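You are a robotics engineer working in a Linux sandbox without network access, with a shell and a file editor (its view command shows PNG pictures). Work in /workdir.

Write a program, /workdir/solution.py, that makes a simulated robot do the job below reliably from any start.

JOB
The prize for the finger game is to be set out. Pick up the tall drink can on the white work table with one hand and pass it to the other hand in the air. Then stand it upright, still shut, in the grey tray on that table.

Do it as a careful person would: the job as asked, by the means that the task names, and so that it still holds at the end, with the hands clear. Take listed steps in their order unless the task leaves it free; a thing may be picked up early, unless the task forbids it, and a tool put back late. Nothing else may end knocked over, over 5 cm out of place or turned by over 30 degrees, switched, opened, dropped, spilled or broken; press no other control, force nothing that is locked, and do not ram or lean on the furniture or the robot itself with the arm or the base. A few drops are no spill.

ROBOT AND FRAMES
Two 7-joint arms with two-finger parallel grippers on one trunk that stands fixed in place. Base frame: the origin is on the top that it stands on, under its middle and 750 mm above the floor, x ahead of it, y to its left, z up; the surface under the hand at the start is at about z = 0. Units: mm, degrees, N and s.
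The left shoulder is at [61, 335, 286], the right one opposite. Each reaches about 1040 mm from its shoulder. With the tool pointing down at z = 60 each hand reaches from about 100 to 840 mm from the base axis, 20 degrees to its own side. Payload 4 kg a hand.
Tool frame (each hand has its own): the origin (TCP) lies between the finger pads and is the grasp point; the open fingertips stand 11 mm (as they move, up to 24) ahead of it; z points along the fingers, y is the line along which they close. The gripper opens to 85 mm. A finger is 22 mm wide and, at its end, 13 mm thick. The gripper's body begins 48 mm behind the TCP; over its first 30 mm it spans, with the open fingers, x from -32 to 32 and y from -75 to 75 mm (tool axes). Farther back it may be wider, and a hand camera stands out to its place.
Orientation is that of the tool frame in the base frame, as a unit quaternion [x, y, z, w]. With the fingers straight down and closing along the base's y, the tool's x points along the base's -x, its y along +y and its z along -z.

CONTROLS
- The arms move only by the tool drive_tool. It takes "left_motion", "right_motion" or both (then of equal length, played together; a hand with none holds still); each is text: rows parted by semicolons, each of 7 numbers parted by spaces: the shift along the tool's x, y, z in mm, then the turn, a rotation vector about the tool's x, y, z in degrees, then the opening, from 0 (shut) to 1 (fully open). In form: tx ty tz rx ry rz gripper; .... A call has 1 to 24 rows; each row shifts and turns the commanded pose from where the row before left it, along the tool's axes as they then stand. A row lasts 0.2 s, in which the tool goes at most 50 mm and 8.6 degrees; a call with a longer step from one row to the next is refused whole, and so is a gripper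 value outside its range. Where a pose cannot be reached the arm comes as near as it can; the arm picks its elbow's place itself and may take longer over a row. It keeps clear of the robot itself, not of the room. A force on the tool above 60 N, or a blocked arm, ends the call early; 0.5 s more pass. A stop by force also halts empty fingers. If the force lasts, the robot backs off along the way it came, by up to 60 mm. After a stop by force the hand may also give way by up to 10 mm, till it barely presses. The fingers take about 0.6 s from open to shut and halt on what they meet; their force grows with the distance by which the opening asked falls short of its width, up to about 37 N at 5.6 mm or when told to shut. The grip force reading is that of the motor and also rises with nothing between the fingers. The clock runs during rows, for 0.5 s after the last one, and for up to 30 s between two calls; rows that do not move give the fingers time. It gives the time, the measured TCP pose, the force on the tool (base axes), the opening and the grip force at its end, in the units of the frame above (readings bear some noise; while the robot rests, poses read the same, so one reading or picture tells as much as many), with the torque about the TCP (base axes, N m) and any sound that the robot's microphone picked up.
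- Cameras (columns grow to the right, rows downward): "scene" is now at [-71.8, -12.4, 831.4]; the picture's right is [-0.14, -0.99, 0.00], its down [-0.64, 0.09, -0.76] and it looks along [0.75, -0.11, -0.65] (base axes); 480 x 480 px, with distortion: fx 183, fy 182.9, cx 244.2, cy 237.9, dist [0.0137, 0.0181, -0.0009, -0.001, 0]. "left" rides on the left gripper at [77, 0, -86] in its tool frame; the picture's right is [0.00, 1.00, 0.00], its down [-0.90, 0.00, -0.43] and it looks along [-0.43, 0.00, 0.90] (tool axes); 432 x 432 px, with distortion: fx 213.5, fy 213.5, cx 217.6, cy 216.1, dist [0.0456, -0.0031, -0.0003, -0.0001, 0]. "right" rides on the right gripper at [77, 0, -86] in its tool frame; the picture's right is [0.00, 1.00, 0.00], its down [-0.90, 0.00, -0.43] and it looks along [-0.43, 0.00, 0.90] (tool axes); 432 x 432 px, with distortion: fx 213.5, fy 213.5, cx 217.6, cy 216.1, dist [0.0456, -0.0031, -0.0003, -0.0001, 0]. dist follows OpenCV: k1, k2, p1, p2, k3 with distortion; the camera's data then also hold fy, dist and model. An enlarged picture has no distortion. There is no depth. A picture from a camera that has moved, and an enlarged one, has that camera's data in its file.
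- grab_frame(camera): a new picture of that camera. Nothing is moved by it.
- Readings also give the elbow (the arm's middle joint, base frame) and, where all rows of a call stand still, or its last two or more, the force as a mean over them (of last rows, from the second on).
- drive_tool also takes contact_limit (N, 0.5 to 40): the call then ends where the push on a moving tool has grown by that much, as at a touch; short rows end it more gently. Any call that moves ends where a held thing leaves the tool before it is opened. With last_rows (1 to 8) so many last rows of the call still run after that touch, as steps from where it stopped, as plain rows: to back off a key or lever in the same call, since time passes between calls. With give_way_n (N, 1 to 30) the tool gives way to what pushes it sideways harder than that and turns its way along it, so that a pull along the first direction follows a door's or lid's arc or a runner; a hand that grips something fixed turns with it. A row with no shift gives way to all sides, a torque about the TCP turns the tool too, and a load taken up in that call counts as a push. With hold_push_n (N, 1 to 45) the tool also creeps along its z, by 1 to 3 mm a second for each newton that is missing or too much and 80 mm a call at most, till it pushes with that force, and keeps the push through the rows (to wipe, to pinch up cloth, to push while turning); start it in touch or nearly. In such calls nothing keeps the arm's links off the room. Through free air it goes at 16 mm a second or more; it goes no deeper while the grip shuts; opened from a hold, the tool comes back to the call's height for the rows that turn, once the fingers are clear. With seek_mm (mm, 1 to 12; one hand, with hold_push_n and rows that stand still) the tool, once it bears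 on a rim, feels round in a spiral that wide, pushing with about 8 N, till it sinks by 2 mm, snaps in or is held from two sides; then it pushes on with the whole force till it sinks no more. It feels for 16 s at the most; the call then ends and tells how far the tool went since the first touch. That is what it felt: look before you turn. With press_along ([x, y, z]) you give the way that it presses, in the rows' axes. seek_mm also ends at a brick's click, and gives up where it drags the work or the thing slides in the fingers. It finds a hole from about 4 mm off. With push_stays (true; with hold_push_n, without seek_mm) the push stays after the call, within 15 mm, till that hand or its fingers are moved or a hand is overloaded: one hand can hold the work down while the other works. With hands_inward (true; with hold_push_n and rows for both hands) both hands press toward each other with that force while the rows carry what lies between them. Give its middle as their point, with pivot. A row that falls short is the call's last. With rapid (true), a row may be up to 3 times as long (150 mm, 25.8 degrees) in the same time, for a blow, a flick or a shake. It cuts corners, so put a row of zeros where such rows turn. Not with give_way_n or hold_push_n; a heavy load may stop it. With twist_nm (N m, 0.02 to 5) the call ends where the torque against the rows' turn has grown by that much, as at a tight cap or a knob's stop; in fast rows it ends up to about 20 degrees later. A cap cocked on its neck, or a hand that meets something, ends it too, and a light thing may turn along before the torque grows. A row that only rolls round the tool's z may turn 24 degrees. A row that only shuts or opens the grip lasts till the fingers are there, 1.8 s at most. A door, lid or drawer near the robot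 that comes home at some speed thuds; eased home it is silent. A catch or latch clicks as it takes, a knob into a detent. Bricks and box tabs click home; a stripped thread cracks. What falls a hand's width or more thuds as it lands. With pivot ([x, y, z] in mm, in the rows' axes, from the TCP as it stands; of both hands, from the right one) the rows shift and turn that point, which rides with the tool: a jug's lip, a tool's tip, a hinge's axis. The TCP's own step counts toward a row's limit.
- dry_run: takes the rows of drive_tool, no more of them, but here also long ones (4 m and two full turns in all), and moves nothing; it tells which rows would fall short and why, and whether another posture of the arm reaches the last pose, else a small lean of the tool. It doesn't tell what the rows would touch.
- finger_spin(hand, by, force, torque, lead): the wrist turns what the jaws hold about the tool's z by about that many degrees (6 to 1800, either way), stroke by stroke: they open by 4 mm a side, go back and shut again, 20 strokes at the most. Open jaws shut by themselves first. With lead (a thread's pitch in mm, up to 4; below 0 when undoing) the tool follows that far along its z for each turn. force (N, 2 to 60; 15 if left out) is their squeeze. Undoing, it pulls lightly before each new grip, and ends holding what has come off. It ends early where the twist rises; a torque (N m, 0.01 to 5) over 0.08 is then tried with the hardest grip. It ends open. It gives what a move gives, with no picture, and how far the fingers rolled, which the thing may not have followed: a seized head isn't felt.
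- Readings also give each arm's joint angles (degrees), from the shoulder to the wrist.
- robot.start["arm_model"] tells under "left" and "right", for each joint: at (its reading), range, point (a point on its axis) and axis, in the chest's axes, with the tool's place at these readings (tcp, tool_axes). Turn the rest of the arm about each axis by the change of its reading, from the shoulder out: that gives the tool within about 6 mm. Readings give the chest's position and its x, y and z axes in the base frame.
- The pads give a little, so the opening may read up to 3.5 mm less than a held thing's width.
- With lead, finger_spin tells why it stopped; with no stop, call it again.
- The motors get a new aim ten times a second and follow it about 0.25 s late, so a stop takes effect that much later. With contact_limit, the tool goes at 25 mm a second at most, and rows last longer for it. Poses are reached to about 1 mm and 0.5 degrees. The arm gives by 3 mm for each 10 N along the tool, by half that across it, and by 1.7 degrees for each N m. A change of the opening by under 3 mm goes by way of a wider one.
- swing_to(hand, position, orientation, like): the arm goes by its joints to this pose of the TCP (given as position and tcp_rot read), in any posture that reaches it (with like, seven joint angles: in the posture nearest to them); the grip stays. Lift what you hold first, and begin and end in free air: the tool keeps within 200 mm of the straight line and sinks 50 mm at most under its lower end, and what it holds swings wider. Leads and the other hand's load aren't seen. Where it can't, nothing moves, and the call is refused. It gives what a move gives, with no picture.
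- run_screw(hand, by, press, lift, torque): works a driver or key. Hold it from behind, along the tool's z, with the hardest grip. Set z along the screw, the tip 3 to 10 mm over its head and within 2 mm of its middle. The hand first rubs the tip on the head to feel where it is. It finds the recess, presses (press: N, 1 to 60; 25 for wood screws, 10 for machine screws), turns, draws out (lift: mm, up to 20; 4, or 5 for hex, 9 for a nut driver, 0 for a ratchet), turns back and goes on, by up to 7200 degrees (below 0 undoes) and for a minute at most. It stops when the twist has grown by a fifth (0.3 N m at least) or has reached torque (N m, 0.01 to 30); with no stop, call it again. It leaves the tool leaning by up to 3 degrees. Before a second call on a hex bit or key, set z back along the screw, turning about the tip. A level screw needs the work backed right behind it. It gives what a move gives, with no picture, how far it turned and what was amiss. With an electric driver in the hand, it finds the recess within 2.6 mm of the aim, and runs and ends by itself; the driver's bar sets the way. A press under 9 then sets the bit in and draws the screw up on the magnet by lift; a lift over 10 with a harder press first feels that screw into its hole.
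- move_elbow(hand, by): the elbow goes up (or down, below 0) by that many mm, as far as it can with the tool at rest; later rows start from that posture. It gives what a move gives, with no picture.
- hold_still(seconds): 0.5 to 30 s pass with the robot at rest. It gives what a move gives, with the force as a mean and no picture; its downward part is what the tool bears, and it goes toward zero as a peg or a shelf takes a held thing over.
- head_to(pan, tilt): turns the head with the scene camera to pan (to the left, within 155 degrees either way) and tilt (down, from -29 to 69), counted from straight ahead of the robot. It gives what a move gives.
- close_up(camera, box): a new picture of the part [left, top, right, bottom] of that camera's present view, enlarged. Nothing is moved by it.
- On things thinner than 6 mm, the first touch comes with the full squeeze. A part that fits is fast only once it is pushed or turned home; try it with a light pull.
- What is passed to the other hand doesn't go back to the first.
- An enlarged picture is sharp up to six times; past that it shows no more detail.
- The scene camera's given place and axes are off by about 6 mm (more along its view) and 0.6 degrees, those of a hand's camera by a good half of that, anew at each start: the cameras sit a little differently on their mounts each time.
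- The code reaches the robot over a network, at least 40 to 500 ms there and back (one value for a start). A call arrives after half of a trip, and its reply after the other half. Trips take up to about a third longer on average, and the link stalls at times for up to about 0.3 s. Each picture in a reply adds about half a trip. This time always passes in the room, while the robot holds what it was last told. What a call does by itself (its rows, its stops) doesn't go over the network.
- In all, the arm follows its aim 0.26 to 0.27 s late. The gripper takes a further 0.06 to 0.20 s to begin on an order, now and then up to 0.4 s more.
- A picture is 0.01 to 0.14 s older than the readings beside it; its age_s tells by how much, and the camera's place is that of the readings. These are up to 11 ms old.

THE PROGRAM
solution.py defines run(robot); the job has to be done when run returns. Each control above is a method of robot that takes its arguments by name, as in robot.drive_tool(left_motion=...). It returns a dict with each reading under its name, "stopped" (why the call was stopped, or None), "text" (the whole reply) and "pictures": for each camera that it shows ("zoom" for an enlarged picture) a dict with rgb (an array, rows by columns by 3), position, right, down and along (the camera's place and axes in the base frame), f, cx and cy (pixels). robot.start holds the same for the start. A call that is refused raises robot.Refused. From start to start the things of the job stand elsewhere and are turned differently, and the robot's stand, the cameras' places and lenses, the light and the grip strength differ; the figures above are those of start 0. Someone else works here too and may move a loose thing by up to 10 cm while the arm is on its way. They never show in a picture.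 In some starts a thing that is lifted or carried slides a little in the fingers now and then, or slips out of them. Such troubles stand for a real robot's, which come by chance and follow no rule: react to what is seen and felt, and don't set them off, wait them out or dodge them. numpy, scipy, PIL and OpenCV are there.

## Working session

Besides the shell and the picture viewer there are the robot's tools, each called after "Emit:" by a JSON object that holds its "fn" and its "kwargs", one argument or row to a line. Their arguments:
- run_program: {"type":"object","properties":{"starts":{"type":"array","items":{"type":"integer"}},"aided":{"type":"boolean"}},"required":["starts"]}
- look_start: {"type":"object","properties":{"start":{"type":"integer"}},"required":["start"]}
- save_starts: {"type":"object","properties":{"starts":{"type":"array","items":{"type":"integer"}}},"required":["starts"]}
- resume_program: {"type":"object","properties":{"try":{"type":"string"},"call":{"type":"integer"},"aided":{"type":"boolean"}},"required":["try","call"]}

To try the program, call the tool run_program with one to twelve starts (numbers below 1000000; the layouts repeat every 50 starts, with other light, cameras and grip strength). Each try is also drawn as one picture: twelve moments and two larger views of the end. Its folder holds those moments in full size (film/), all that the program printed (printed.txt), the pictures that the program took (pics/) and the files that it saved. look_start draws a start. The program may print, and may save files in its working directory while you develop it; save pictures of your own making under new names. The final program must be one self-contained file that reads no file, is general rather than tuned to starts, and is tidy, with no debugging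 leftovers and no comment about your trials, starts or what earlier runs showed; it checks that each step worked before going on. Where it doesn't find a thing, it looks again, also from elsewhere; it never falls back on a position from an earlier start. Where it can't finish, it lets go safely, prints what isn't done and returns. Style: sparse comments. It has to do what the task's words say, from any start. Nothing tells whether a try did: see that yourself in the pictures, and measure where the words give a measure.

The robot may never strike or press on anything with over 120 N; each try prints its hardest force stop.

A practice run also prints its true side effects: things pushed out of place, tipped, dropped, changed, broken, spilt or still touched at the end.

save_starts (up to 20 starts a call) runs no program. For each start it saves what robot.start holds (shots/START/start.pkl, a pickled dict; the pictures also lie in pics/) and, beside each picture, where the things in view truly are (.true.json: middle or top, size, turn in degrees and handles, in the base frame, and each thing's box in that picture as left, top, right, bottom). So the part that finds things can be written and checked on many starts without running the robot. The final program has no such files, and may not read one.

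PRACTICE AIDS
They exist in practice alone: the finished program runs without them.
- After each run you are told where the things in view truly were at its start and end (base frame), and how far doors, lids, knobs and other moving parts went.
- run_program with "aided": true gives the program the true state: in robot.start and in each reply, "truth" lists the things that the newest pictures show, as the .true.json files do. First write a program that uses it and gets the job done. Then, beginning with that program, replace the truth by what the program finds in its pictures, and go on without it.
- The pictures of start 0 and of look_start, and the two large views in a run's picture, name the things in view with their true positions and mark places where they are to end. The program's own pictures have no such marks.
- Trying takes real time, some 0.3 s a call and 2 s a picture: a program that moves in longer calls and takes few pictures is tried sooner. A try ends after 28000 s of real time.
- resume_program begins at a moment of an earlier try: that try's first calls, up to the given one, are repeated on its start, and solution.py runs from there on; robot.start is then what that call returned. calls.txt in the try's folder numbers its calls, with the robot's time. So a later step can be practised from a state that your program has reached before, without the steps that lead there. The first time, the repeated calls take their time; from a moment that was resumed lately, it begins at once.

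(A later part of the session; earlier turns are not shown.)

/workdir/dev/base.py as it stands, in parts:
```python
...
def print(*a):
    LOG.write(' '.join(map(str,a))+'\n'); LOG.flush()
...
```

Emit:
{"fn": "run_program", "kwargs": {
  "starts": [1,2,18,52,68,74,104,105,106,108,109,110],
  "aided": true
}}

```text
start 1: the program ran to its end; ended at 86 s after 33 calls; force stops 0; side effects: none; picture: runs/007_start1/film.png
truly, at the start (base frame, mm): beer can middle [657.0, -213.0, 84.0], turned 172.0 degrees; print tray top [588.0, 27.0, 3.0], turned 10.0 degrees; ring pull middle [657.0, -214.0, 165.0], turned 172.0 degrees; sponge middle [385.0, -335.0, 16.0]; tumbler middle [500.0, -450.0, 46.0], turned -90.0 degrees; printed block middle [385.0, 60.0, 11.0], turned -86.0 degrees; scrap cup middle [340.0, -470.0, 33.0], turned -90.0 degrees; support scrap middle [357.0, -470.0, 10.0], turned -10.0 degrees; support scrap middle [332.0, -456.0, 10.0], turned -90.0 degrees; support scrap middle [332.0, -484.0, 10.0], turned -50.0 degrees; kitchen scale middle [260.0, 260.0, 9.0], turned -90.0 degrees; sanding block middle [210.0, -320.0, 15.0], turned 5.0 degrees; pliers middle [238.0, -207.0, 8.0], turned -20.0 degrees; glue stick middle [530.0, -570.0, 49.0], turned -90.0 degrees; printed gear middle [238.0, 25.0, 9.0], turned -73.0 degrees; printed gear middle [210.0, 70.0, 9.0], turned -90.0 degrees
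truly, at the end (base frame, mm): beer can middle [587.0, 29.0, 88.0], turned -132.0 degrees; print tray top [588.0, 27.0, 3.0], turned 10.0 degrees; ring pull middle [588.0, 28.0, 169.0], turned -132.0 degrees; printed block middle [385.0, 60.0, 11.0], turned -86.0 degrees; sponge middle [385.0, -335.0, 16.0]; kitchen scale middle [260.0, 260.0, 9.0], turned -90.0 degrees; printed gear middle [238.0, 25.0, 9.0], turned -73.0 degrees; tumbler middle [500.0, -450.0, 46.0], turned -90.0 degrees; printed gear middle [210.0, 70.0, 9.0], turned -90.0 degrees; printed gear middle [190.0, 18.0, 9.0], turned -56.0 degrees; kitchen scale tare button middle [174.0, 205.0, 19.0], slid to -0.0 (shut 0.0, open 2.0); pliers middle [238.0, -207.0, 8.0], turned -20.0 degrees; scrap cup middle [340.0, -470.0, 33.0], turned -90.0 degrees; glue stick middle [530.0, -570.0, 49.0], turned -90.0 degrees; sanding block middle [210.0, -320.0, 15.0], turned 5.0 degrees; hex key middle [250.0, 460.0, 3.0], turned -10.0 degrees
truly, parts that move: kitchen scale tare button slides from 0 (shut) to 2 (open) mm: -0 at the start, -0 to -0 on the way, -0 at the end

start 2: the program ran to its end; ended at 83 s after 33 calls; force stops 0; side effects: none; picture: runs/007_start2/film.png
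truly, at the start (base frame, mm): beer can middle [733.0, -11.0, 84.0], turned 149.0 degrees; print tray top [560.0, 161.0, 3.0], turned -90.0 degrees; sponge middle [435.0, -285.0, 16.0]; printed block middle [435.0, 110.0, 11.0], turned -86.0 degrees; kitchen scale middle [310.0, 310.0, 9.0], turned -90.0 degrees; tumbler middle [550.0, -400.0, 46.0], turned -90.0 degrees; ring pull middle [733.0, -12.0, 165.0], turned 149.0 degrees; kitchen scale tare button middle [224.0, 255.0, 19.0], slid to -0.0 (shut 0.0, open 2.0); scrap cup middle [390.0, -420.0, 33.0], turned -90.0 degrees; support scrap middle [382.0, -406.0, 10.0], turned -90.0 degrees; support scrap middle [407.0, -420.0, 10.0], turned -10.0 degrees; printed gear middle [260.0, 120.0, 9.0], turned -90.0 degrees; pliers middle [288.0, -158.0, 8.0], turned -20.0 degrees; sanding block middle [260.0, -270.0, 15.0], turned 5.0 degrees; printed gear middle [288.0, 75.0, 9.0], turned -73.0 degrees; support scrap middle [382.0, -434.0, 10.0], turned -50.0 degrees
truly, at the end (base frame, mm): beer can middle [557.0, 165.0, 88.0], turned -164.0 degrees; print tray top [560.0, 161.0, 3.0], turned -90.0 degrees; ring pull middle [557.0, 165.0, 169.0], turned -164.0 degrees; printed block middle [435.0, 110.0, 11.0], turned -86.0 degrees; kitchen scale middle [310.0, 310.0, 9.0], turned -90.0 degrees; sponge middle [435.0, -285.0, 16.0]; tumbler middle [550.0, -400.0, 46.0], turned -90.0 degrees; kitchen scale tare button middle [224.0, 255.0, 19.0], slid to -0.0 (shut 0.0, open 2.0); printed gear middle [260.0, 120.0, 9.0], turned -90.0 degrees; printed gear middle [288.0, 75.0, 9.0], turned -73.0 degrees; hex key middle [300.0, 510.0, 3.0], turned -10.0 degrees; printed gear middle [240.0, 68.0, 9.0], turned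 -56.0 degrees; scrap cup middle [390.0, -420.0, 33.0], turned -90.0 degrees; support scrap middle [407.0, -420.0, 10.0], turned -10.0 degrees; pliers middle [288.0, -158.0, 8.0], turned -20.0 degrees; sanding block middle [260.0, -270.0, 15.0], turned 5.0 degrees
truly, parts that move: kitchen scale tare button slides from 0 (shut) to 2 (open) mm: -0 at the start, -0 to -0 on the way, -0 at the end

start 18: the program ran to its end; ended at 55 s after 23 calls; force stops 0; side effects: none; picture: runs/007_start18/film.png
truly, at the start (base frame, mm): beer can middle [893.0, -166.0, 84.0], turned -10.0 degrees; print tray top [588.0, 85.0, 3.0], turned 97.0 degrees; sponge middle [435.0, -285.0, 16.0]; tumbler middle [550.0, -400.0, 46.0], turned -90.0 degrees; printed block middle [435.0, 110.0, 11.0], turned -86.0 degrees; scrap cup middle [390.0, -420.0, 33.0], turned -90.0 degrees; support scrap middle [382.0, -406.0, 10.0], turned -90.0 degrees; support scrap middle [407.0, -420.0, 10.0], turned -10.0 degrees; printed gear middle [288.0, 75.0, 9.0], turned -73.0 degrees; pliers middle [288.0, -158.0, 8.0], turned -20.0 degrees; sanding block middle [260.0, -270.0, 15.0], turned 5.0 degrees; support scrap middle [382.0, -434.0, 10.0], turned -50.0 degrees; printed gear middle [260.0, 120.0, 9.0], turned -90.0 degrees; kitchen scale middle [310.0, 310.0, 9.0], turned -90.0 degrees; printed gear middle [240.0, 68.0, 9.0], turned -56.0 degrees; kitchen scale tare button middle [224.0, 255.0, 19.0], slid to -0.0 (shut 0.0, open 2.0)
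truly, at the end (base frame, mm): beer can middle [892.0, -162.0, 84.0], turned -10.0 degrees; print tray top [588.0, 85.0, 3.0], turned 97.0 degrees; ring pull middle [892.0, -162.0, 165.0], turned -10.0 degrees; printed block middle [435.0, 110.0, 11.0], turned -86.0 degrees; kitchen scale middle [310.0, 310.0, 9.0], turned -90.0 degrees; kitchen scale tare button middle [224.0, 255.0, 19.0], slid to -0.0 (shut 0.0, open 2.0); printed gear middle [260.0, 120.0, 9.0], turned -90.0 degrees; printed gear middle [288.0, 75.0, 9.0], turned -73.0 degrees; printed gear middle [240.0, 68.0, 9.0], turned -56.0 degrees; hex key middle [300.0, 510.0, 3.0], turned -10.0 degrees; tumbler middle [550.0, -400.0, 46.0], turned -90.0 degrees
truly, parts that move: kitchen scale tare button slides from 0 (shut) to 2 (open) mm: -0 at the start, -0 to -0 on the way, -0 at the end

start 52: the program ran to its end; ended at 78 s after 33 calls; force stops 0; side effects: none; picture: runs/007_start52/film.png
truly, at the start (base frame, mm): beer can middle [733.0, -11.0, 84.0], turned 149.0 degrees; print tray top [560.0, 161.0, 3.0], turned -90.0 degrees; sponge middle [435.0, -285.0, 16.0]; printed block middle [435.0, 110.0, 11.0], turned -86.0 degrees; pliers middle [288.0, -157.0, 8.0], turned -20.0 degrees; kitchen scale middle [310.0, 310.0, 9.0], turned -90.0 degrees; sanding block middle [260.0, -270.0, 15.0], turned 5.0 degrees; printed gear middle [260.0, 120.0, 9.0], turned -90.0 degrees; printed gear middle [288.0, 75.0, 9.0], turned -73.0 degrees; kitchen scale tare button middle [224.0, 255.0, 19.0], slid to -0.0 (shut 0.0, open 2.0); scrap cup middle [390.0, -420.0, 33.0], turned -90.0 degrees; tumbler middle [550.0, -400.0, 46.0], turned -90.0 degrees; printed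 gear middle [240.0, 68.0, 9.0], turned -56.0 degrees; ring pull middle [733.0, -12.0, 165.0], turned 149.0 degrees; support scrap middle [407.0, -420.0, 10.0], turned -10.0 degrees; support scrap middle [382.0, -434.0, 10.0], turned -50.0 degrees
truly, at the end (base frame, mm): beer can middle [555.0, 171.0, 88.0], turned -165.0 degrees; print tray top [561.0, 161.0, 3.0], turned -90.0 degrees; ring pull middle [556.0, 171.0, 169.0], turned -165.0 degrees; printed block middle [435.0, 110.0, 11.0], turned -86.0 degrees; kitchen scale middle [310.0, 310.0, 9.0], turned -90.0 degrees; sponge middle [435.0, -285.0, 16.0]; tumbler middle [550.0, -400.0, 46.0], turned -90.0 degrees; kitchen scale tare button middle [224.0, 255.0, 19.0], slid to -0.0 (shut 0.0, open 2.0); printed gear middle [260.0, 120.0, 9.0], turned -90.0 degrees; printed gear middle [288.0, 75.0, 9.0], turned -73.0 degrees; hex key middle [300.0, 510.0, 3.0], turned -10.0 degrees; printed gear middle [240.0, 68.0, 9.0], turned -56.0 degrees; scrap cup middle [390.0, -420.0, 33.0], turned -90.0 degrees; support scrap middle [407.0, -420.0, 10.0], turned -10.0 degrees; pliers middle [288.0, -157.0, 8.0], turned -20.0 degrees; sanding block middle [260.0, -270.0, 15.0], turned 5.0 degrees
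truly, parts that move: kitchen scale tare button slides from 0 (shut) to 2 (open) mm: -0 at the start, -0 to -0 on the way, -0 at the end

start 68: the program ran to its end; ended at 82 s after 33 calls; force stops 0; side effects: can tipped; picture: runs/007_start68/film.png
truly, at the start (base frame, mm): beer can middle [893.0, -166.0, 84.0], turned -10.0 degrees; print tray top [588.0, 85.0, 3.0], turned 97.0 degrees; sponge middle [435.0, -285.0, 16.0]; sanding block middle [260.0, -270.0, 15.0], turned 5.0 degrees; pliers middle [288.0, -158.0, 8.0], turned -20.0 degrees; printed block middle [435.0, 110.0, 11.0], turned -86.0 degrees; scrap cup middle [390.0, -420.0, 33.0], turned -90.0 degrees; support scrap middle [407.0, -420.0, 10.0], turned -10.0 degrees; tumbler middle [550.0, -400.0, 46.0], turned -90.0 degrees; support scrap middle [382.0, -434.0, 10.0], turned -50.0 degrees; printed gear middle [288.0, 75.0, 9.0], turned -73.0 degrees; printed gear middle [260.0, 120.0, 9.0], turned -90.0 degrees; kitchen scale middle [310.0, 310.0, 9.0], turned -90.0 degrees; marker pen middle [245.0, -410.0, 9.0], turned -78.0 degrees; kitchen scale tare button middle [224.0, 255.0, 19.0], slid to -0.0 (shut 0.0, open 2.0); printed gear middle [240.0, 68.0, 9.0], turned -56.0 degrees
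truly, at the end (base frame, mm): beer can middle [552.0, 156.0, 51.0], turned 36.0 degrees; print tray top [588.0, 85.0, 3.0], turned 97.0 degrees; ring pull middle [511.0, 224.0, 67.0], turned 36.0 degrees; printed block middle [435.0, 110.0, 11.0], turned -86.0 degrees; sponge middle [435.0, -285.0, 16.0]; kitchen scale middle [310.0, 310.0, 9.0], turned -90.0 degrees; printed gear middle [288.0, 75.0, 9.0], turned -73.0 degrees; tumbler middle [550.0, -400.0, 46.0], turned -90.0 degrees; printed gear middle [260.0, 120.0, 9.0], turned -90.0 degrees; printed gear middle [240.0, 68.0, 9.0], turned -56.0 degrees; kitchen scale tare button middle [224.0, 255.0, 19.0], slid to -0.0 (shut 0.0, open 2.0); scrap cup middle [390.0, -420.0, 33.0], turned -90.0 degrees; support scrap middle [407.0, -420.0, 10.0], turned -10.0 degrees; pliers middle [288.0, -158.0, 8.0], turned -20.0 degrees; sanding block middle [260.0, -270.0, 15.0], turned 5.0 degrees; glue stick middle [580.0, -520.0, 49.0], turned -90.0 degrees
truly, parts that move: kitchen scale tare button slides from 0 (shut) to 2 (open) mm: -0 at the start, -0 to -0 on the way, -0 at the end

start 74: the program ran to its end; ended at 84 s after 33 calls; force stops 0; side effects: none; picture: runs/007_start74/film.png
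truly, at the start (base frame, mm): beer can middle [601.0, -274.0, 84.0], turned 145.0 degrees; print tray top [510.0, 161.0, 3.0], turned -90.0 degrees; ring pull middle [601.0, -275.0, 165.0], turned 145.0 degrees; printed block middle [385.0, 110.0, 11.0], turned -86.0 degrees; printed gear middle [238.0, 75.0, 9.0], turned -73.0 degrees; sponge middle [385.0, -285.0, 16.0]; printed gear middle [210.0, 120.0, 9.0], turned -90.0 degrees; tumbler middle [500.0, -400.0, 46.0], turned -90.0 degrees; printed gear middle [190.0, 68.0, 9.0], turned -56.0 degrees; kitchen scale middle [260.0, 310.0, 9.0], turned -90.0 degrees; scrap cup middle [340.0, -420.0, 33.0], turned -90.0 degrees; kitchen scale tare button middle [174.0, 255.0, 19.0], slid to -0.0 (shut 0.0, open 2.0); support scrap middle [357.0, -420.0, 10.0], turned -10.0 degrees; support scrap middle [332.0, -406.0, 10.0], turned -90.0 degrees; glue stick middle [530.0, -520.0, 49.0], turned -90.0 degrees; support scrap middle [332.0, -434.0, 10.0], turned -50.0 degrees
truly, at the end (base frame, mm): beer can middle [512.0, 160.0, 88.0], turned -151.0 degrees; print tray top [510.0, 161.0, 3.0], turned -90.0 degrees; ring pull middle [512.0, 159.0, 169.0], turned -151.0 degrees; printed block middle [385.0, 110.0, 11.0], turned -86.0 degrees; kitchen scale middle [260.0, 310.0, 9.0], turned -90.0 degrees; sponge middle [385.0, -285.0, 16.0]; kitchen scale tare button middle [174.0, 255.0, 19.0], slid to -0.0 (shut 0.0, open 2.0); tumbler middle [500.0, -400.0, 46.0], turned -90.0 degrees; printed gear middle [210.0, 120.0, 9.0], turned -90.0 degrees; printed gear middle [238.0, 75.0, 9.0], turned -73.0 degrees; hex key middle [250.0, 510.0, 3.0], turned -10.0 degrees; printed gear middle [190.0, 68.0, 9.0],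 turned -56.0 degrees; scrap cup middle [340.0, -420.0, 33.0], turned -90.0 degrees; glue stick middle [530.0, -520.0, 49.0], turned -90.0 degrees; pliers middle [238.0, -158.0, 8.0], turned -20.0 degrees; sanding block middle [210.0, -270.0, 15.0], turned 5.0 degrees
truly, parts that move: kitchen scale tare button slides from 0 (shut) to 2 (open) mm: -0 at the start, -0 to -0 on the way, -0 at the end

start 104: the program ran to its end; ended at 82 s after 33 calls; force stops 0; side effects: can tipped; picture: runs/007_start104/film.png
truly, at the start (base frame, mm): beer can middle [688.0, -12.0, 84.0], turned 2.0 degrees; print tray top [510.0, 111.0, 3.0], turned -90.0 degrees; sponge middle [385.0, -335.0, 16.0]; tumbler middle [500.0, -450.0, 46.0], turned -90.0 degrees; printed block middle [385.0, 60.0, 11.0], turned -86.0 degrees; kitchen scale middle [260.0, 260.0, 9.0], turned -90.0 degrees; scrap cup middle [340.0, -470.0, 33.0], turned -90.0 degrees; support scrap middle [357.0, -470.0, 10.0], turned -10.0 degrees; pliers middle [238.0, -207.0, 8.0], turned -20.0 degrees; sanding block middle [210.0, -320.0, 15.0], turned 5.0 degrees; support scrap middle [332.0, -484.0, 10.0], turned -50.0 degrees; printed gear middle [238.0, 25.0, 9.0], turned -73.0 degrees; printed gear middle [210.0, 70.0, 9.0], turned -90.0 degrees; glue stick middle [530.0, -570.0, 49.0], turned -90.0 degrees; printed gear middle [190.0, 18.0, 9.0], turned -56.0 degrees
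truly, at the end (base frame, mm): beer can middle [466.0, 180.0, 50.0], turned 28.0 degrees; print tray top [510.0, 112.0, 3.0], turned -90.0 degrees; printed block middle [385.0, 60.0, 11.0], turned -86.0 degrees; kitchen scale middle [260.0, 260.0, 9.0], turned -90.0 degrees; kitchen scale tare button middle [174.0, 205.0, 19.0], slid to -0.0 (shut 0.0, open 2.0); printed gear middle [210.0, 70.0, 9.0], turned -90.0 degrees; printed gear middle [238.0, 25.0, 9.0], turned -73.0 degrees; sponge middle [385.0, -335.0, 16.0]; tumbler middle [500.0, -450.0, 46.0], turned -90.0 degrees; hex key middle [250.0, 460.0, 3.0], turned -10.0 degrees; printed gear middle [190.0, 18.0, 9.0], turned -56.0 degrees; pliers middle [238.0, -207.0, 8.0], turned -20.0 degrees; scrap cup middle [340.0, -470.0, 33.0], turned -90.0 degrees; glue stick middle [530.0, -570.0, 49.0], turned -90.0 degrees; sanding block middle [210.0, -320.0, 15.0], turned 5.0 degrees
truly, parts that move: kitchen scale tare button slides from 0 (shut) to 2 (open) mm: -0 at the start, -0 to -0 on the way, -0 at the end

start 105: the program ran to its end; ended at 74 s after 32 calls; force stops 0; side effects: none; picture: runs/007_start105/film.png
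truly, at the start (base frame, mm): beer can middle [704.0, -120.0, 84.0], turned -159.0 degrees; print tray top [510.0, 111.0, 3.0], turned -90.0 degrees; ring pull middle [704.0, -121.0, 165.0], turned -159.0 degrees; sponge middle [385.0, -335.0, 16.0]; printed block middle [385.0, 60.0, 11.0], turned -86.0 degrees; tumbler middle [500.0, -450.0, 46.0], turned -90.0 degrees; kitchen scale middle [260.0, 260.0, 9.0], turned -90.0 degrees; printed gear middle [238.0, 25.0, 9.0], turned -73.0 degrees; printed gear middle [210.0, 70.0, 9.0], turned -90.0 degrees; pliers middle [238.0, -208.0, 8.0], turned -20.0 degrees; scrap cup middle [340.0, -470.0, 33.0], turned -90.0 degrees; sanding block middle [210.0, -320.0, 15.0], turned 5.0 degrees; printed gear middle [190.0, 18.0, 9.0], turned -56.0 degrees; glue stick middle [530.0, -570.0, 49.0], turned -90.0 degrees; hex key middle [250.0, 460.0, 3.0], turned -10.0 degrees
truly, at the end (base frame, mm): beer can middle [580.0, -81.0, 84.0], turned -121.0 degrees; print tray top [510.0, 111.0, 3.0], turned -90.0 degrees; ring pull middle [580.0, -82.0, 165.0], turned -121.0 degrees; printed block middle [385.0, 60.0, 11.0], turned -86.0 degrees; sponge middle [385.0, -335.0, 16.0]; tumbler middle [500.0, -450.0, 46.0], turned -90.0 degrees; printed gear middle [238.0, 25.0, 9.0], turned -73.0 degrees; pliers middle [238.0, -208.0, 8.0], turned -20.0 degrees; scrap cup middle [340.0, -470.0, 33.0], turned -90.0 degrees; printed gear middle [210.0, 70.0, 9.0], turned -90.0 degrees; printed gear middle [190.0, 18.0, 9.0], turned -56.0 degrees; glue stick middle [530.0, -570.0, 49.0], turned -90.0 degrees; sanding block middle [210.0, -320.0, 15.0], turned 5.0 degrees

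start 106: the program ran to its end; ended at 79 s after 33 calls; force stops 0; side effects: print tray was pushed out of place; picture: runs/007_start106/film.png
truly, at the start (base frame, mm): beer can middle [642.0, -195.0, 84.0], turned -149.0 degrees; print tray top [569.0, 80.0, 3.0], turned 76.0 degrees; ring pull middle [642.0, -196.0, 165.0], turned -149.0 degrees; tumbler middle [500.0, -350.0, 46.0], turned -90.0 degrees; printed block middle [385.0, 160.0, 11.0], turned -86.0 degrees; sponge middle [385.0, -235.0, 16.0]; glue stick middle [530.0, -470.0, 49.0], turned -90.0 degrees; printed gear middle [238.0, 125.0, 9.0], turned -73.0 degrees; scrap cup middle [340.0, -370.0, 33.0], turned -90.0 degrees; support scrap middle [357.0, -370.0, 10.0], turned -10.0 degrees; printed gear middle [210.0, 170.0, 9.0], turned -90.0 degrees; printed gear middle [190.0, 118.0, 9.0], turned -56.0 degrees; kitchen scale middle [260.0, 360.0, 9.0], turned -90.0 degrees; bed cleaner bottle middle [490.0, -610.0, 112.0], turned 70.0 degrees; bed cleaner bottle trigger middle [480.0, -639.0, 180.0], turned to -0.0 degrees (shut 0.0, open 20.0); pliers middle [238.0, -107.0, 8.0], turned -20.0 degrees
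truly, at the end (base frame, mm): beer can middle [556.0, 254.0, 84.0], turned -88.0 degrees; print tray top [545.0, 420.0, 3.0], turned 84.0 degrees; ring pull middle [557.0, 254.0, 165.0], turned -88.0 degrees; printed block middle [385.0, 160.0, 11.0], turned -86.0 degrees; tumbler middle [500.0, -350.0, 46.0], turned -90.0 degrees; kitchen scale middle [260.0, 360.0, 9.0], turned -90.0 degrees; sponge middle [385.0, -235.0, 16.0]; glue stick middle [530.0, -470.0, 49.0], turned -90.0 degrees; hex key middle [250.0, 560.0, 3.0], turned -10.0 degrees; kitchen scale tare button middle [174.0, 305.0, 19.0], slid to -0.0 (shut 0.0, open 2.0); scrap cup middle [340.0, -370.0, 33.0], turned -90.0 degrees; printed gear middle [210.0, 170.0, 9.0], turned -90.0 degrees; printed gear middle [238.0, 125.0, 9.0], turned -73.0 degrees; printed gear middle [190.0, 118.0, 9.0], turned -56.0 degrees; pliers middle [238.0, -107.0, 8.0], turned -20.0 degrees; sanding block middle [210.0, -220.0, 15.0], turned 5.0 degrees
truly, parts that move: bed cleaner bottle trigger turns from 0 (shut) to 20 (open) degrees: -0 at the start, -0 to -0 on the way, -0 at the end; kitchen scale tare button slides from 0 (shut) to 2 (open) mm: -0 at the start, -0 to -0 on the way, -0 at the end

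start 108: the program ran to its end; ended at 82 s after 33 calls; force stops 0; side effects: none; picture: runs/007_start108/film.png
truly, at the start (base frame, mm): beer can middle [863.0, -114.0, 84.0], turned 22.0 degrees; print tray top [510.0, 161.0, 3.0], turned -90.0 degrees; sponge middle [385.0, -285.0, 16.0]; tumbler middle [500.0, -400.0, 46.0], turned -90.0 degrees; printed block middle [385.0, 110.0, 11.0], turned -86.0 degrees; scrap cup middle [340.0, -420.0, 33.0], turned -90.0 degrees; pliers middle [238.0, -157.0, 8.0], turned -20.0 degrees; printed gear middle [238.0, 75.0, 9.0], turned -73.0 degrees; printed gear middle [210.0, 120.0, 9.0], turned -90.0 degrees; sanding block middle [210.0, -270.0, 15.0], turned 5.0 degrees; kitchen scale middle [260.0, 310.0, 9.0], turned -90.0 degrees; glue stick middle [530.0, -520.0, 49.0], turned -90.0 degrees; printed gear middle [190.0, 68.0, 9.0], turned -56.0 degrees; kitchen scale tare button middle [174.0, 255.0, 19.0], slid to -0.0 (shut 0.0, open 2.0)
truly, at the end (base frame, mm): beer can middle [509.0, 160.0, 88.0], turned 69.0 degrees; print tray top [510.0, 161.0, 3.0], turned -90.0 degrees; ring pull middle [509.0, 161.0, 169.0], turned 69.0 degrees; printed block middle [385.0, 110.0, 11.0], turned -86.0 degrees; kitchen scale middle [260.0, 310.0, 9.0], turned -90.0 degrees; sponge middle [385.0, -285.0, 16.0]; tumbler middle [500.0, -400.0, 46.0], turned -90.0 degrees; kitchen scale tare button middle [174.0, 255.0, 19.0], slid to -0.0 (shut 0.0, open 2.0); printed gear middle [210.0, 120.0, 9.0], turned -90.0 degrees; printed gear middle [238.0, 75.0, 9.0], turned -73.0 degrees; hex key middle [250.0, 510.0, 3.0], turned -10.0 degrees; printed gear middle [190.0, 68.0, 9.0], turned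 -56.0 degrees; scrap cup middle [340.0, -420.0, 33.0], turned -90.0 degrees; glue stick middle [530.0, -520.0, 49.0], turned -90.0 degrees; pliers middle [238.0, -157.0, 8.0], turned -20.0 degrees; sanding block middle [210.0, -270.0, 15.0], turned 5.0 degrees
truly, parts that move: kitchen scale tare button slides from 0 (shut) to 2 (open) mm: -0 at the start, -0 to -0 on the way, -0 at the end

start 109: the program ran to its end; ended at 86 s after 33 calls; force stops 0; side effects: none; picture: runs/007_start109/film.png
truly, at the start (base frame, mm): beer can middle [681.0, -41.0, 84.0], turned -152.0 degrees; print tray top [510.0, 161.0, 3.0], turned -90.0 degrees; ring pull middle [681.0, -42.0, 165.0], turned -152.0 degrees; sponge middle [385.0, -285.0, 16.0]; tumbler middle [500.0, -400.0, 46.0], turned -90.0 degrees; printed block middle [385.0, 110.0, 11.0], turned -86.0 degrees; scrap cup middle [340.0, -420.0, 33.0], turned -90.0 degrees; kitchen scale middle [260.0, 310.0, 9.0], turned -90.0 degrees; support scrap middle [357.0, -420.0, 10.0], turned -10.0 degrees; support scrap middle [332.0, -406.0, 10.0], turned -90.0 degrees; printed gear middle [238.0, 75.0, 9.0], turned -73.0 degrees; printed gear middle [210.0, 120.0, 9.0], turned -90.0 degrees; glue stick middle [530.0, -520.0, 49.0], turned -90.0 degrees; support scrap middle [332.0, -434.0, 10.0], turned -50.0 degrees; kitchen scale tare button middle [174.0, 255.0, 19.0], slid to -0.0 (shut 0.0, open 2.0); pliers middle [238.0, -158.0, 8.0], turned -20.0 degrees
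truly, at the end (base frame, mm): beer can middle [514.0, 151.0, 88.0], turned -112.0 degrees; print tray top [510.0, 161.0, 3.0], turned -90.0 degrees; ring pull middle [515.0, 150.0, 169.0], turned -112.0 degrees; printed block middle [385.0, 110.0, 11.0], turned -86.0 degrees; kitchen scale middle [260.0, 310.0, 9.0], turned -90.0 degrees; sponge middle [385.0, -285.0, 16.0]; kitchen scale tare button middle [174.0, 255.0, 19.0], slid to -0.0 (shut 0.0, open 2.0); tumbler middle [500.0, -400.0, 46.0], turned -90.0 degrees; printed gear middle [210.0, 120.0, 9.0], turned -90.0 degrees; printed gear middle [238.0, 75.0, 9.0], turned -73.0 degrees; hex key middle [250.0, 510.0, 3.0], turned -10.0 degrees; printed gear middle [190.0, 68.0, 9.0], turned -56.0 degrees; support scrap middle [357.0, -420.0, 10.0], turned -10.0 degrees; glue stick middle [530.0, -520.0, 49.0], turned -90.0 degrees; scrap cup middle [340.0, -420.0, 33.0], turned -90.0 degrees; pliers middle [238.0, -158.0, 8.0], turned -20.0 degrees
truly, parts that move: kitchen scale tare button slides from 0 (shut) to 2 (open) mm: -0 at the start, -0 to -0 on the way, -0 at the end

start 110: the program ran to its end; ended at 82 s after 33 calls; force stops 0; side effects: none; picture: runs/007_start110/film.png
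truly, at the start (base frame, mm): beer can middle [653.0, -268.0, 84.0], turned -111.0 degrees; print tray top [510.0, 161.0, 3.0], turned -90.0 degrees; ring pull middle [654.0, -268.0, 165.0], turned -111.0 degrees; sponge middle [385.0, -285.0, 16.0]; tumbler middle [500.0, -400.0, 46.0], turned -90.0 degrees; scrap cup middle [340.0, -420.0, 33.0], turned -90.0 degrees; support scrap middle [357.0, -420.0, 10.0], turned -10.0 degrees; support scrap middle [332.0, -406.0, 10.0], turned -90.0 degrees; support scrap middle [332.0, -434.0, 10.0], turned -50.0 degrees; glue stick middle [530.0, -520.0, 49.0], turned -90.0 degrees; printed block middle [385.0, 110.0, 11.0], turned -86.0 degrees; sanding block middle [210.0, -270.0, 15.0], turned 5.0 degrees; pliers middle [238.0, -158.0, 8.0], turned -20.0 degrees; marker pen middle [195.0, -410.0, 9.0], turned -78.0 degrees; printed gear middle [238.0, 75.0, 9.0], turned -73.0 degrees; bed cleaner bottle middle [490.0, -660.0, 112.0], turned 70.0 degrees
truly, at the end (base frame, mm): beer can middle [511.0, 161.0, 88.0], turned -47.0 degrees; print tray top [510.0, 161.0, 3.0], turned -90.0 degrees; ring pull middle [511.0, 162.0, 169.0], turned -47.0 degrees; printed block middle [385.0, 110.0, 11.0], turned -86.0 degrees; kitchen scale middle [260.0, 310.0, 9.0], turned -90.0 degrees; sponge middle [385.0, -285.0, 16.0]; kitchen scale tare button middle [174.0, 255.0, 19.0], slid to -0.0 (shut 0.0, open 2.0); tumbler middle [500.0, -400.0, 46.0], turned -90.0 degrees; printed gear middle [210.0, 120.0, 9.0], turned -90.0 degrees; printed gear middle [238.0, 75.0, 9.0], turned -73.0 degrees; hex key middle [250.0, 510.0, 3.0], turned -10.0 degrees; printed gear middle [190.0, 68.0, 9.0], turned -56.0 degrees; scrap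 cup middle [340.0, -420.0, 33.0], turned -90.0 degrees; glue stick middle [530.0, -520.0, 49.0], turned -90.0 degrees; pliers middle [238.0, -158.0, 8.0], turned -20.0 degrees; sanding block middle [210.0, -270.0, 15.0], turned 5.0 degrees
truly, parts that move: bed cleaner bottle trigger turns from 0 (shut) to 20 (open) degrees: -0 at the start, -0 to -0 on the way, -0 at the end; kitchen scale tare button slides from 0 (shut) to 2 (open) mm: -0 at the start, -0 to -0 on the way, -0 at the end
```

```bash
cd /workdir; python3 dev/brief.py runs/007_*; python3 - <<'E'
import re,glob
for d in sorted(glob.glob('runs/007_*')):
    t=open(d+'/log.txt').read(); o=[]
    for blk in re.split(r'\n(?=\[)',t):
        m=re.match(r'\[(left|right) (grip 0\.7|lift|up|carry\]|down)',blk)
        if m and 't=' in blk and float(re.search(r't=(\S+)',blk).group(1))>10: o.append(m.group(1)[0]+m.group(2)[:2]+':'+'/'.join(re.findall(r'op (\S+) gf (\S+)',blk)[m.group(1)=='right']))
    print(d[8:],*o)
E
```

```text
== runs/007_start1
start:[657,-213,84]t0 TRAY[588.0, 27.0, 3.0]10.0 | right near: ERRerr [ 0.6  3.3 -1.7] 0.3 | right lift:[661,-211,130]t0 | hold: -0.8,-4.6 | right carry:[581,-76,130]t0 | hold: 0.3,0.1 | left up:[579,-78,140]t2 | hold: -5.2,-0.1 | left carry:[587,31,138]t2 | left carry2:[586,29,138]t1 | left down:[587,29,88]t0 | hold: -4.0,-0.1
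== runs/007_start104
start:[688,-12,84]t0 TRAY[510.0, 111.0, 3.0]-90.0 | right lift:[688,-13,128]t1 | hold: 0.3,-5.6 | right carry:[581,-80,127]t0 | hold: -1.1,-0.6 | left up:[580,-81,138]t0 | hold: -5.4,-0.1 | left carry:[508,116,125]t19 | left down:[508,116,91]t18 | hold: -5.5,-0.2 | left back:[464,179,50]t79 TRAY[510.0, 112.0, 3.0]-90.0
== runs/007_start105
start:[704,-120,84]t0 TRAY[510.0, 111.0, 3.0]-90.0 | right lift:[703,-120,132]t0 | hold: 0.0,-5.2 | right carry:[581,-79,132]t0 | right grip 1.0:[578,-75,109]t15 | hold:[578,-74,97]t12 0.0,0.8 | right back:[578,-73,87]t8 | hold:[577,-73,86]t6 -3.4,0.7 | hold: -2.3,-0.2 | left grip 1.0:[580,-81,84]t0 | hold: 0.5,-0.7
== runs/007_start106
start:[642,-195,84]t0 TRAY[569.0, 80.0, 3.0]76.0 | right lift:[652,-187,103]t7 | hold: 0.5,-5.6 | right carry:[579,-79,97]t2 TRAY[568.0, 89.0, 3.0]77.0 | left pre: TRAY[568.0, 90.0, 3.0]77.0 | right grip 1.0: TRAY[569.0, 91.0, 3.0]77.0 | hold: -0.6,0.0 | left up:[580,-80,107]t1 | hold: -5.5,0.3 | left carry:[570,92,107]t1 TRAY[555.0, 257.0, 3.0]81.0 | left carry2:[556,255,106]t4 TRAY[545.0, 417.0, 3.0]84.0 | left down:[554,257,85]t2 TRAY[545.0, 420.0, 3.0]84.0 | hold: -5.6,0.0 | left grip 1.0:[556,254,84]t0
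== runs/007_start108
start:[863,-114,84]t0 TRAY[510.0, 161.0, 3.0]-90.0 | right up: ERRerr [-0.6  3.9 -0.2] 0.2 | right lift:[864,-113,130]t0 | hold: -0.1,-4.3 | right carry:[579,-83,128]t0 | left grip 0.7235294117647059:[581,-83,128]t0 | hold: -0.6,0.9 | left up:[579,-81,132]t0 | hold: -5.1,0.3 | left carry:[511,165,124]t3 | left carry2:[509,161,122]t3 | left down:[509,159,89]t0 | hold: -3.8,0.0
== runs/007_start109
start:[681,-41,84]t0 TRAY[510.0, 161.0, 3.0]-90.0 | right lift:[680,-41,135]t0 | hold: 0.4,-4.5 | right carry:[580,-79,137]t1 | right grip 1.0:[580,-80,134]t0 | hold: 0.5,-0.5 | left up:[578,-76,146]t0 | hold: -5.5,0.8 | left carry:[506,169,136]t15 | left carry2:[505,170,134]t15 | left down:[504,170,92]t15 | hold: -3.0,-0.5 | left grip 1.0:[513,151,88]t1
== runs/007_start110
start:[653,-268,84]t0 TRAY[510.0, 161.0, 3.0]-90.0 | right lift:[653,-267,134]t1 | hold: 0.0,-4.7 | right carry:[580,-79,133]t0 | hold: -0.2,0.4 | left up:[580,-80,144]t1 | hold: -5.7,-1.1 | left carry:[510,161,142]t0 | left down:[511,161,88]t0 | hold: -4.7,-0.1
== runs/007_start18
start:[893,-166,84]t0 TRAY[588.0, 85.0, 3.0]97.0 | right lift:[892,-163,84]t1 STOP stopped in row 5 (right hand): the held thing left the tool; the commanded pose is now the measured one | hold: 0.9,-0.4 | hold: -0.1,0.4 | hold: -0.2,0.2
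== runs/007_start2
start:[733,-11,84]t0 TRAY[560.0, 161.0, 3.0]-90.0 | right lift:[737,-6,110]t4 | hold: -0.2,-5.2 | right carry:[582,-72,109]t7 | left pre:[581,-70,108]t7 | left grip 0.7235294117647059:[579,-73,108]t4 | right grip 1.0:[578,-73,106]t4 | hold: 0.2,0.4 | left up:[578,-73,118]t4 | hold: -4.9,0.1 | left carry:[557,166,110]t2 | left down:[556,167,88]t1 | hold: -5.7,-0.4
== runs/007_start52
start:[733,-11,84]t0 TRAY[560.0, 161.0, 3.0]-90.0 | right lift:[736,-9,131]t5 | hold: -0.2,-4.5 | right carry:[581,-77,131]t8 | right grip 1.0:[580,-76,128]t6 | hold: -0.3,0.7 | left up:[579,-77,137]t6 | hold: -4.9,0.2 | left carry:[558,166,135]t6 | left carry2:[558,163,137]t6 | left down:[558,165,90]t5 TRAY[561.0, 161.0, 3.0]-90.0 | hold: -4.3,0.4 | left grip 1.0:[555,171,88]t0
== runs/007_start68
start:[893,-166,84]t0 TRAY[588.0, 85.0, 3.0]97.0 | right lift:[894,-166,131]t1 | hold: 0.4,-4.8 | right carry:[581,-81,127]t1 | hold: -0.4,-0.4 | right back:[581,-80,125]t4 | left up:[577,-73,130]t19 | hold: -4.4,0.7 | left carry:[584,91,130]t20 | left down:[585,90,91]t20 | hold: -3.5,0.0 | left back:[553,156,51]t78
== runs/007_start74
start:[601,-274,84]t0 TRAY[510.0, 161.0, 3.0]-90.0 | right lift:[600,-274,133]t0 | hold: -0.4,-4.8 | right carry:[580,-81,135]t0 | hold: -0.6,0.6 | left up:[580,-82,146]t0 | hold: -4.4,0.6 | left carry:[509,161,145]t0 | left carry2:[511,161,144]t0 | left down:[512,160,88]t0 | hold: -5.4,-0.1
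_start1 rgr:65.6/5.3 rgr:65.8/7.6 rgr:65.2/21.8 rgr:65.3/16.8 rli:65.3/16.4 rca:65.3/16.4 lgr:64.5/12.9 lup:64.5/13.2 lca:64.5/13.1 ldo:64.5/12.7
_start104 rgr:65.5/2.6 rgr:65.1/5.4 rgr:65.1/12.9 rgr:64.8/8.6 rli:63.9/7.0 rca:63.9/5.7 lgr:64.4/8.0 lup:64.4/8.3 lca:64.0/6.1 ldo:64.0/6.5
_start105 rgr:65.6/2.3 rgr:65.6/4.4 rgr:65.0/10.3 rgr:65.1/8.3 rli:65.1/7.8 rca:65.1/7.8 lgr:64.2/5.5 lup:63.6/5.4
_start106 rgr:65.0/2.4 rgr:65.0/7.2 rgr:64.0/23.1 rgr:64.4/15.7 rli:63.8/14.2 rca:63.8/14.0 lgr:64.4/12.2 lup:64.5/12.9 lca:64.5/12.6 ldo:64.0/11.9
_start108 rgr:65.7/5.3 rgr:65.1/10.1 rgr:65.2/19.3 rgr:65.3/14.6 rli:65.3/14.8 rca:65.3/14.4 lgr:64.9/11.7 lup:64.2/11.2 lca:63.5/9.5 ldo:63.5/8.9
_start109 rgr:65.0/3.3 rgr:65.2/5.1 rgr:64.7/17.0 rgr:65.3/11.2 rli:65.3/11.2 rca:64.8/10.9 lgr:63.9/6.5 lup:63.9/7.7 lca:63.8/6.7 ldo:63.8/6.3
_start110 rgr:65.5/3.4 rgr:65.6/5.7 rgr:65.5/14.0 rgr:65.4/8.9 rli:65.4/8.8 rca:65.4/9.2 lgr:65.2/10.6 lup:65.2/11.2 lca:65.2/10.8 ldo:65.2/10.5
_start18 rgr:65.4/3.9 rgr:65.2/7.1 rgr:65.4/18.6 rgr:65.2/12.8 rli:62.1/0.4
_start2 rgr:64.5/0.2 rgr:64.3/2.8 rgr:63.6/17.2 rgr:63.9/9.1 rli:63.9/9.6 rca:63.9/10.2 lgr:65.0/16.2 lup:64.0/14.3 lca:63.6/11.7 ldo:63.6/12.1
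_start52 rgr:64.1/0.3 rgr:64.0/2.9 rgr:63.6/15.2 rgr:63.9/8.3 rli:63.9/8.3 rca:63.9/8.8 lgr:65.1/14.6 lup:63.8/10.5 lca:63.8/10.4 ldo:63.8/10.1
_start68 rgr:65.4/3.8 rgr:65.2/8.8 rgr:64.8/19.1 rgr:65.2/15.4 rli:64.9/14.8 rca:64.4/13.3 lgr:63.5/7.6 lup:63.9/7.8 lca:63.9/7.7 ldo:63.9/7.8
_start74 rgr:65.7/2.6 rgr:65.4/3.9 rgr:65.1/12.2 rgr:65.6/8.0 rli:65.6/8.2 rca:65.6/7.9 lgr:65.0/7.3 lup:65.0/8.0 lca:65.0/8.1 ldo:65.0/8.5
```

```bash
cd /workdir/dev; cat > v0.py <<'E'
import numpy as np,cv2,pickle,glob
def project(pic,P):
    d=np.asarray(P,float)-pic['position']; z=d@pic['along']
    x=d@pic['right']/z; y=d@pic['down']/z
    k=pic.get('dist'); 
    if k is not None:
        r2=x*x+y*y; g=1+k[0]*r2+k[1]*r2*r2+k[4]*r2**3
        x,y=x*g+2*k[2]*x*y+k[3]*(r2+2*x*x), y*g+k[2]*(r2+2*y*y)+2*k[3]*x*y
    return np.stack([pic['f']*x+pic['cx'],pic.get('fy',pic['f'])*y+pic['cy']],-1)
def th(D,n):
    for t in D['truth']:
        if t['name']==n: return t
E
python3 - <<'E'
from v0 import *
tiles=[]
for d in ['004_start0','006_start3','006_start14','006_start20']:
  for f in ['n_left','i_left','d_right']:
    D=pickle.load(open(f'../runs/{d}/{f}.pkl','rb')); pic=D['pic']; c=np.array(th(D,'beer can')['centre'])
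    # rectify onto the vertical plane through the axis, facing the camera
    v=c-pic['position']; v[2]=0; v/=np.linalg.norm(v); s=np.array([v[1],-v[0],0])
    X,Z=np.meshgrid(np.arange(-50,50,1/3),np.arange(190,-20,-1/3))
    P=c+X[...,None]*s+(Z[...,None]-84)*[0,0,1]
    uv=project(pic,P).astype('f4')
    im=cv2.remap(pic['rgb'],uv[...,0],uv[...,1],cv2.INTER_CUBIC)
    for z in range(0,181,10): cv2.line(im,(0,int((190-z)*3)),(12 if z%50 else 30,int((190-z)*3)),(255,0,0))
    for x in (-33,33): cv2.line(im,(int((x+50)*3),0),(int((x+50)*3),40),(255,0,0)); cv2.line(im,(int((x+50)*3),590),(int((x+50)*3),630),(255,0,0))
    tiles.append(im)
cv2.imwrite('../pics/prof.png',np.vstack([np.hstack(tiles[:6]),np.hstack(tiles[6:])])[...,::-1])
E
```

```text
(no output)
```

View /workdir/pics/prof.png

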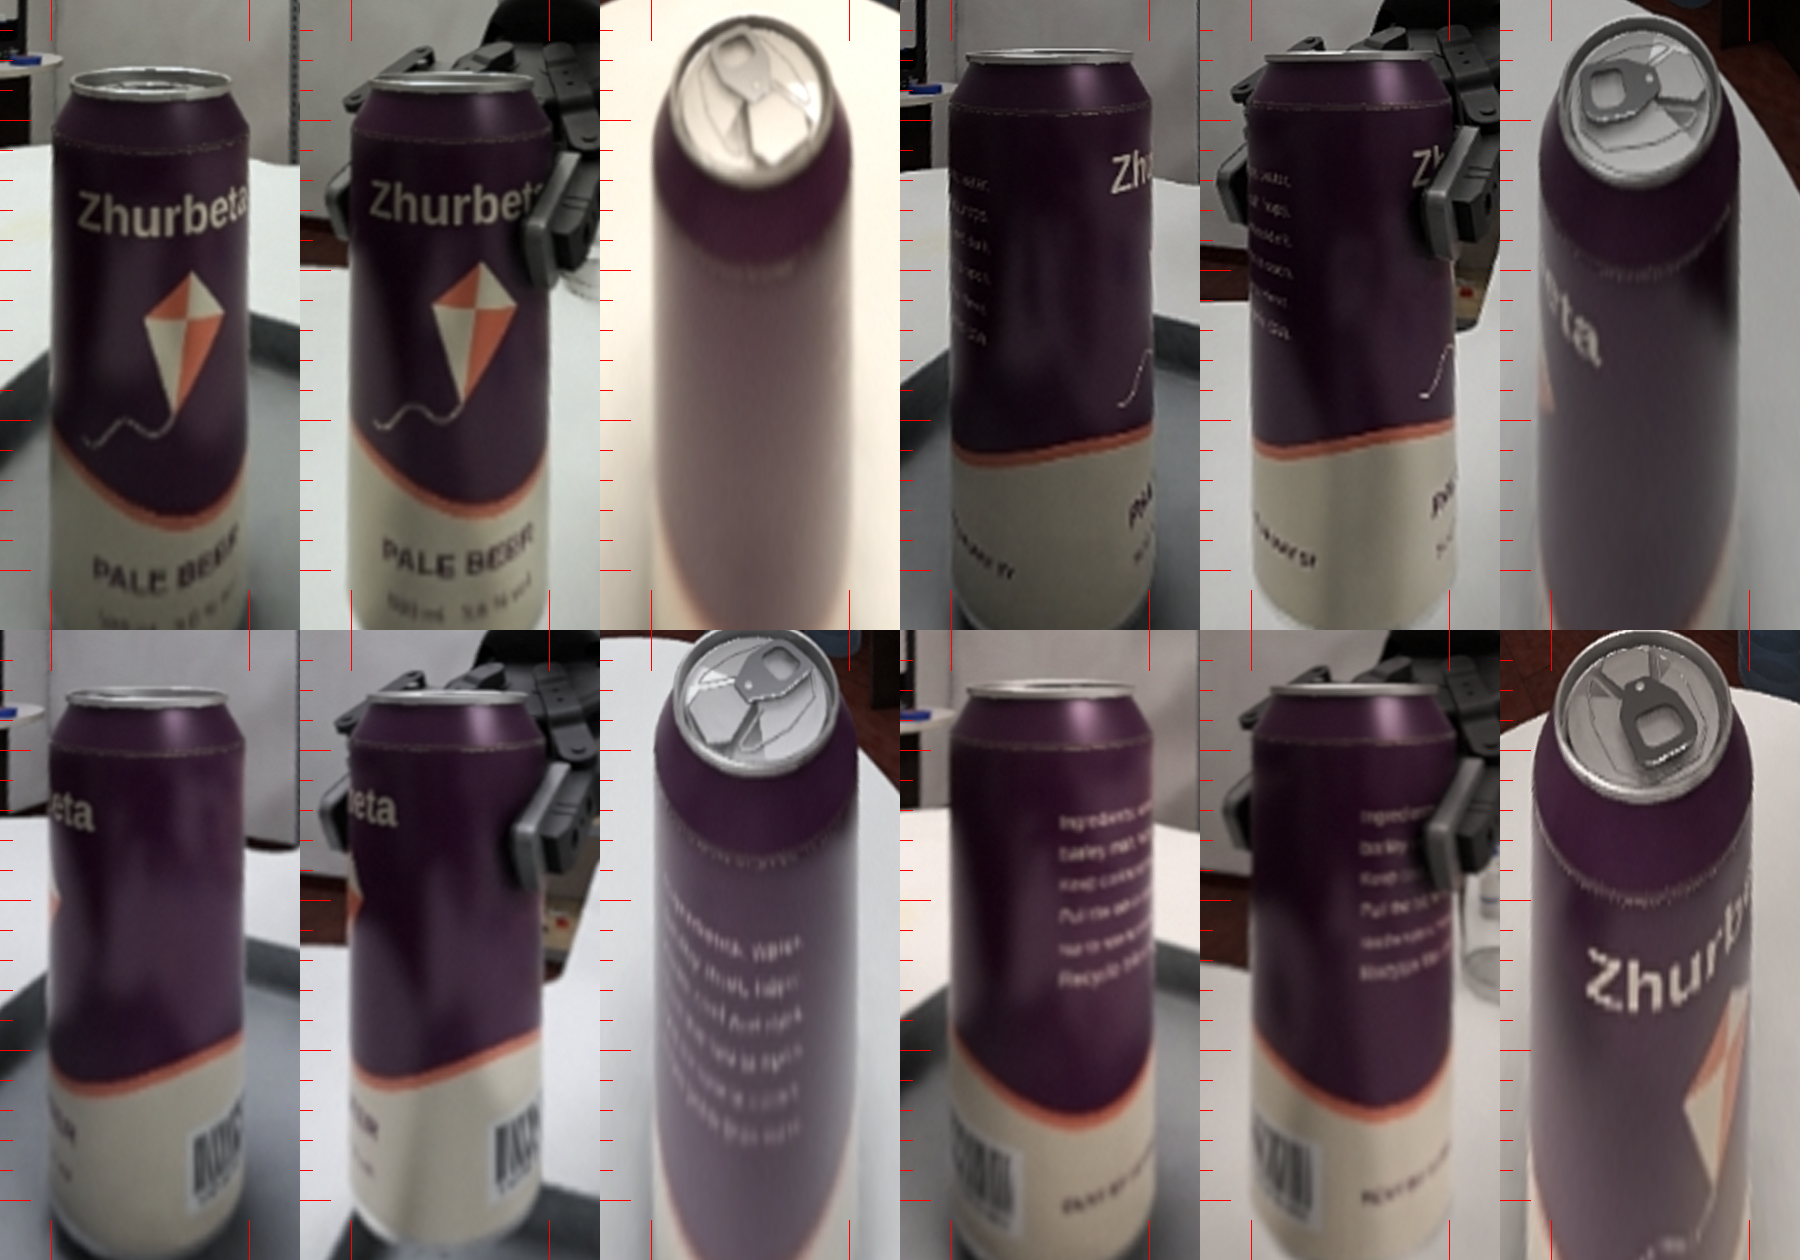

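```bash
cd /workdir/dev; cat >> v0.py <<'E'
def balanced(rgb):
    im=rgb.astype(np.float32); px=im[::3,::3].reshape(-1,3); hi,lo=px.max(1),px.min(1)
    px=px[(hi<250)&(hi>np.percentile(hi,50)*.9)&(lo>0.68*hi)]
    gain=np.median(px/px.mean(1,keepdims=True),0) if len(px)>50 else np.ones(3)
    white=np.percentile(im[::3,::3].mean(2),95)
    return im/(gain*white).astype('f4')
def purple(rgb):
    im=cv2.GaussianBlur(balanced(rgb),(0,0),0.8); r,g,b=im[...,0],im[...,1],im[...,2]
    return np.minimum(r-g,1.3*(b-g))/(g+0.12)*(g<0.55)
E
python3 - <<'E'
from v0 import *
tiles=[]
for d,f in [('004_start0','a_scene'),('004_start0','d_right'),('006_start3','i_left'),('006_start14','l_left'),('006_start20','l_right'),('006_start18','a_right'),('006_start7','m_right'),('006_start24','g_right'),('006_start16','a_scene'),('006_start23','a_left')]:
    D=pickle.load(open(f'../runs/{d}/{f}.pkl','rb')); rgb=D['pic']['rgb']
    p=purple(rgb); v=np.zeros_like(rgb); v[p>0.03]=(0,0,160); v[p>0.06]=(0,160,0); v[p>0.12]=(255,255,0); v[p>0.25]=(255,255,255)
    tiles+= [cv2.resize(rgb,(432,432)),cv2.resize(v,(432,432),interpolation=0)]
cv2.imwrite('../pics/pur.png',np.vstack([np.hstack(tiles[i:i+4]) for i in range(0,20,4)])[...,::-1])
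E
```

```text
(no output)
```

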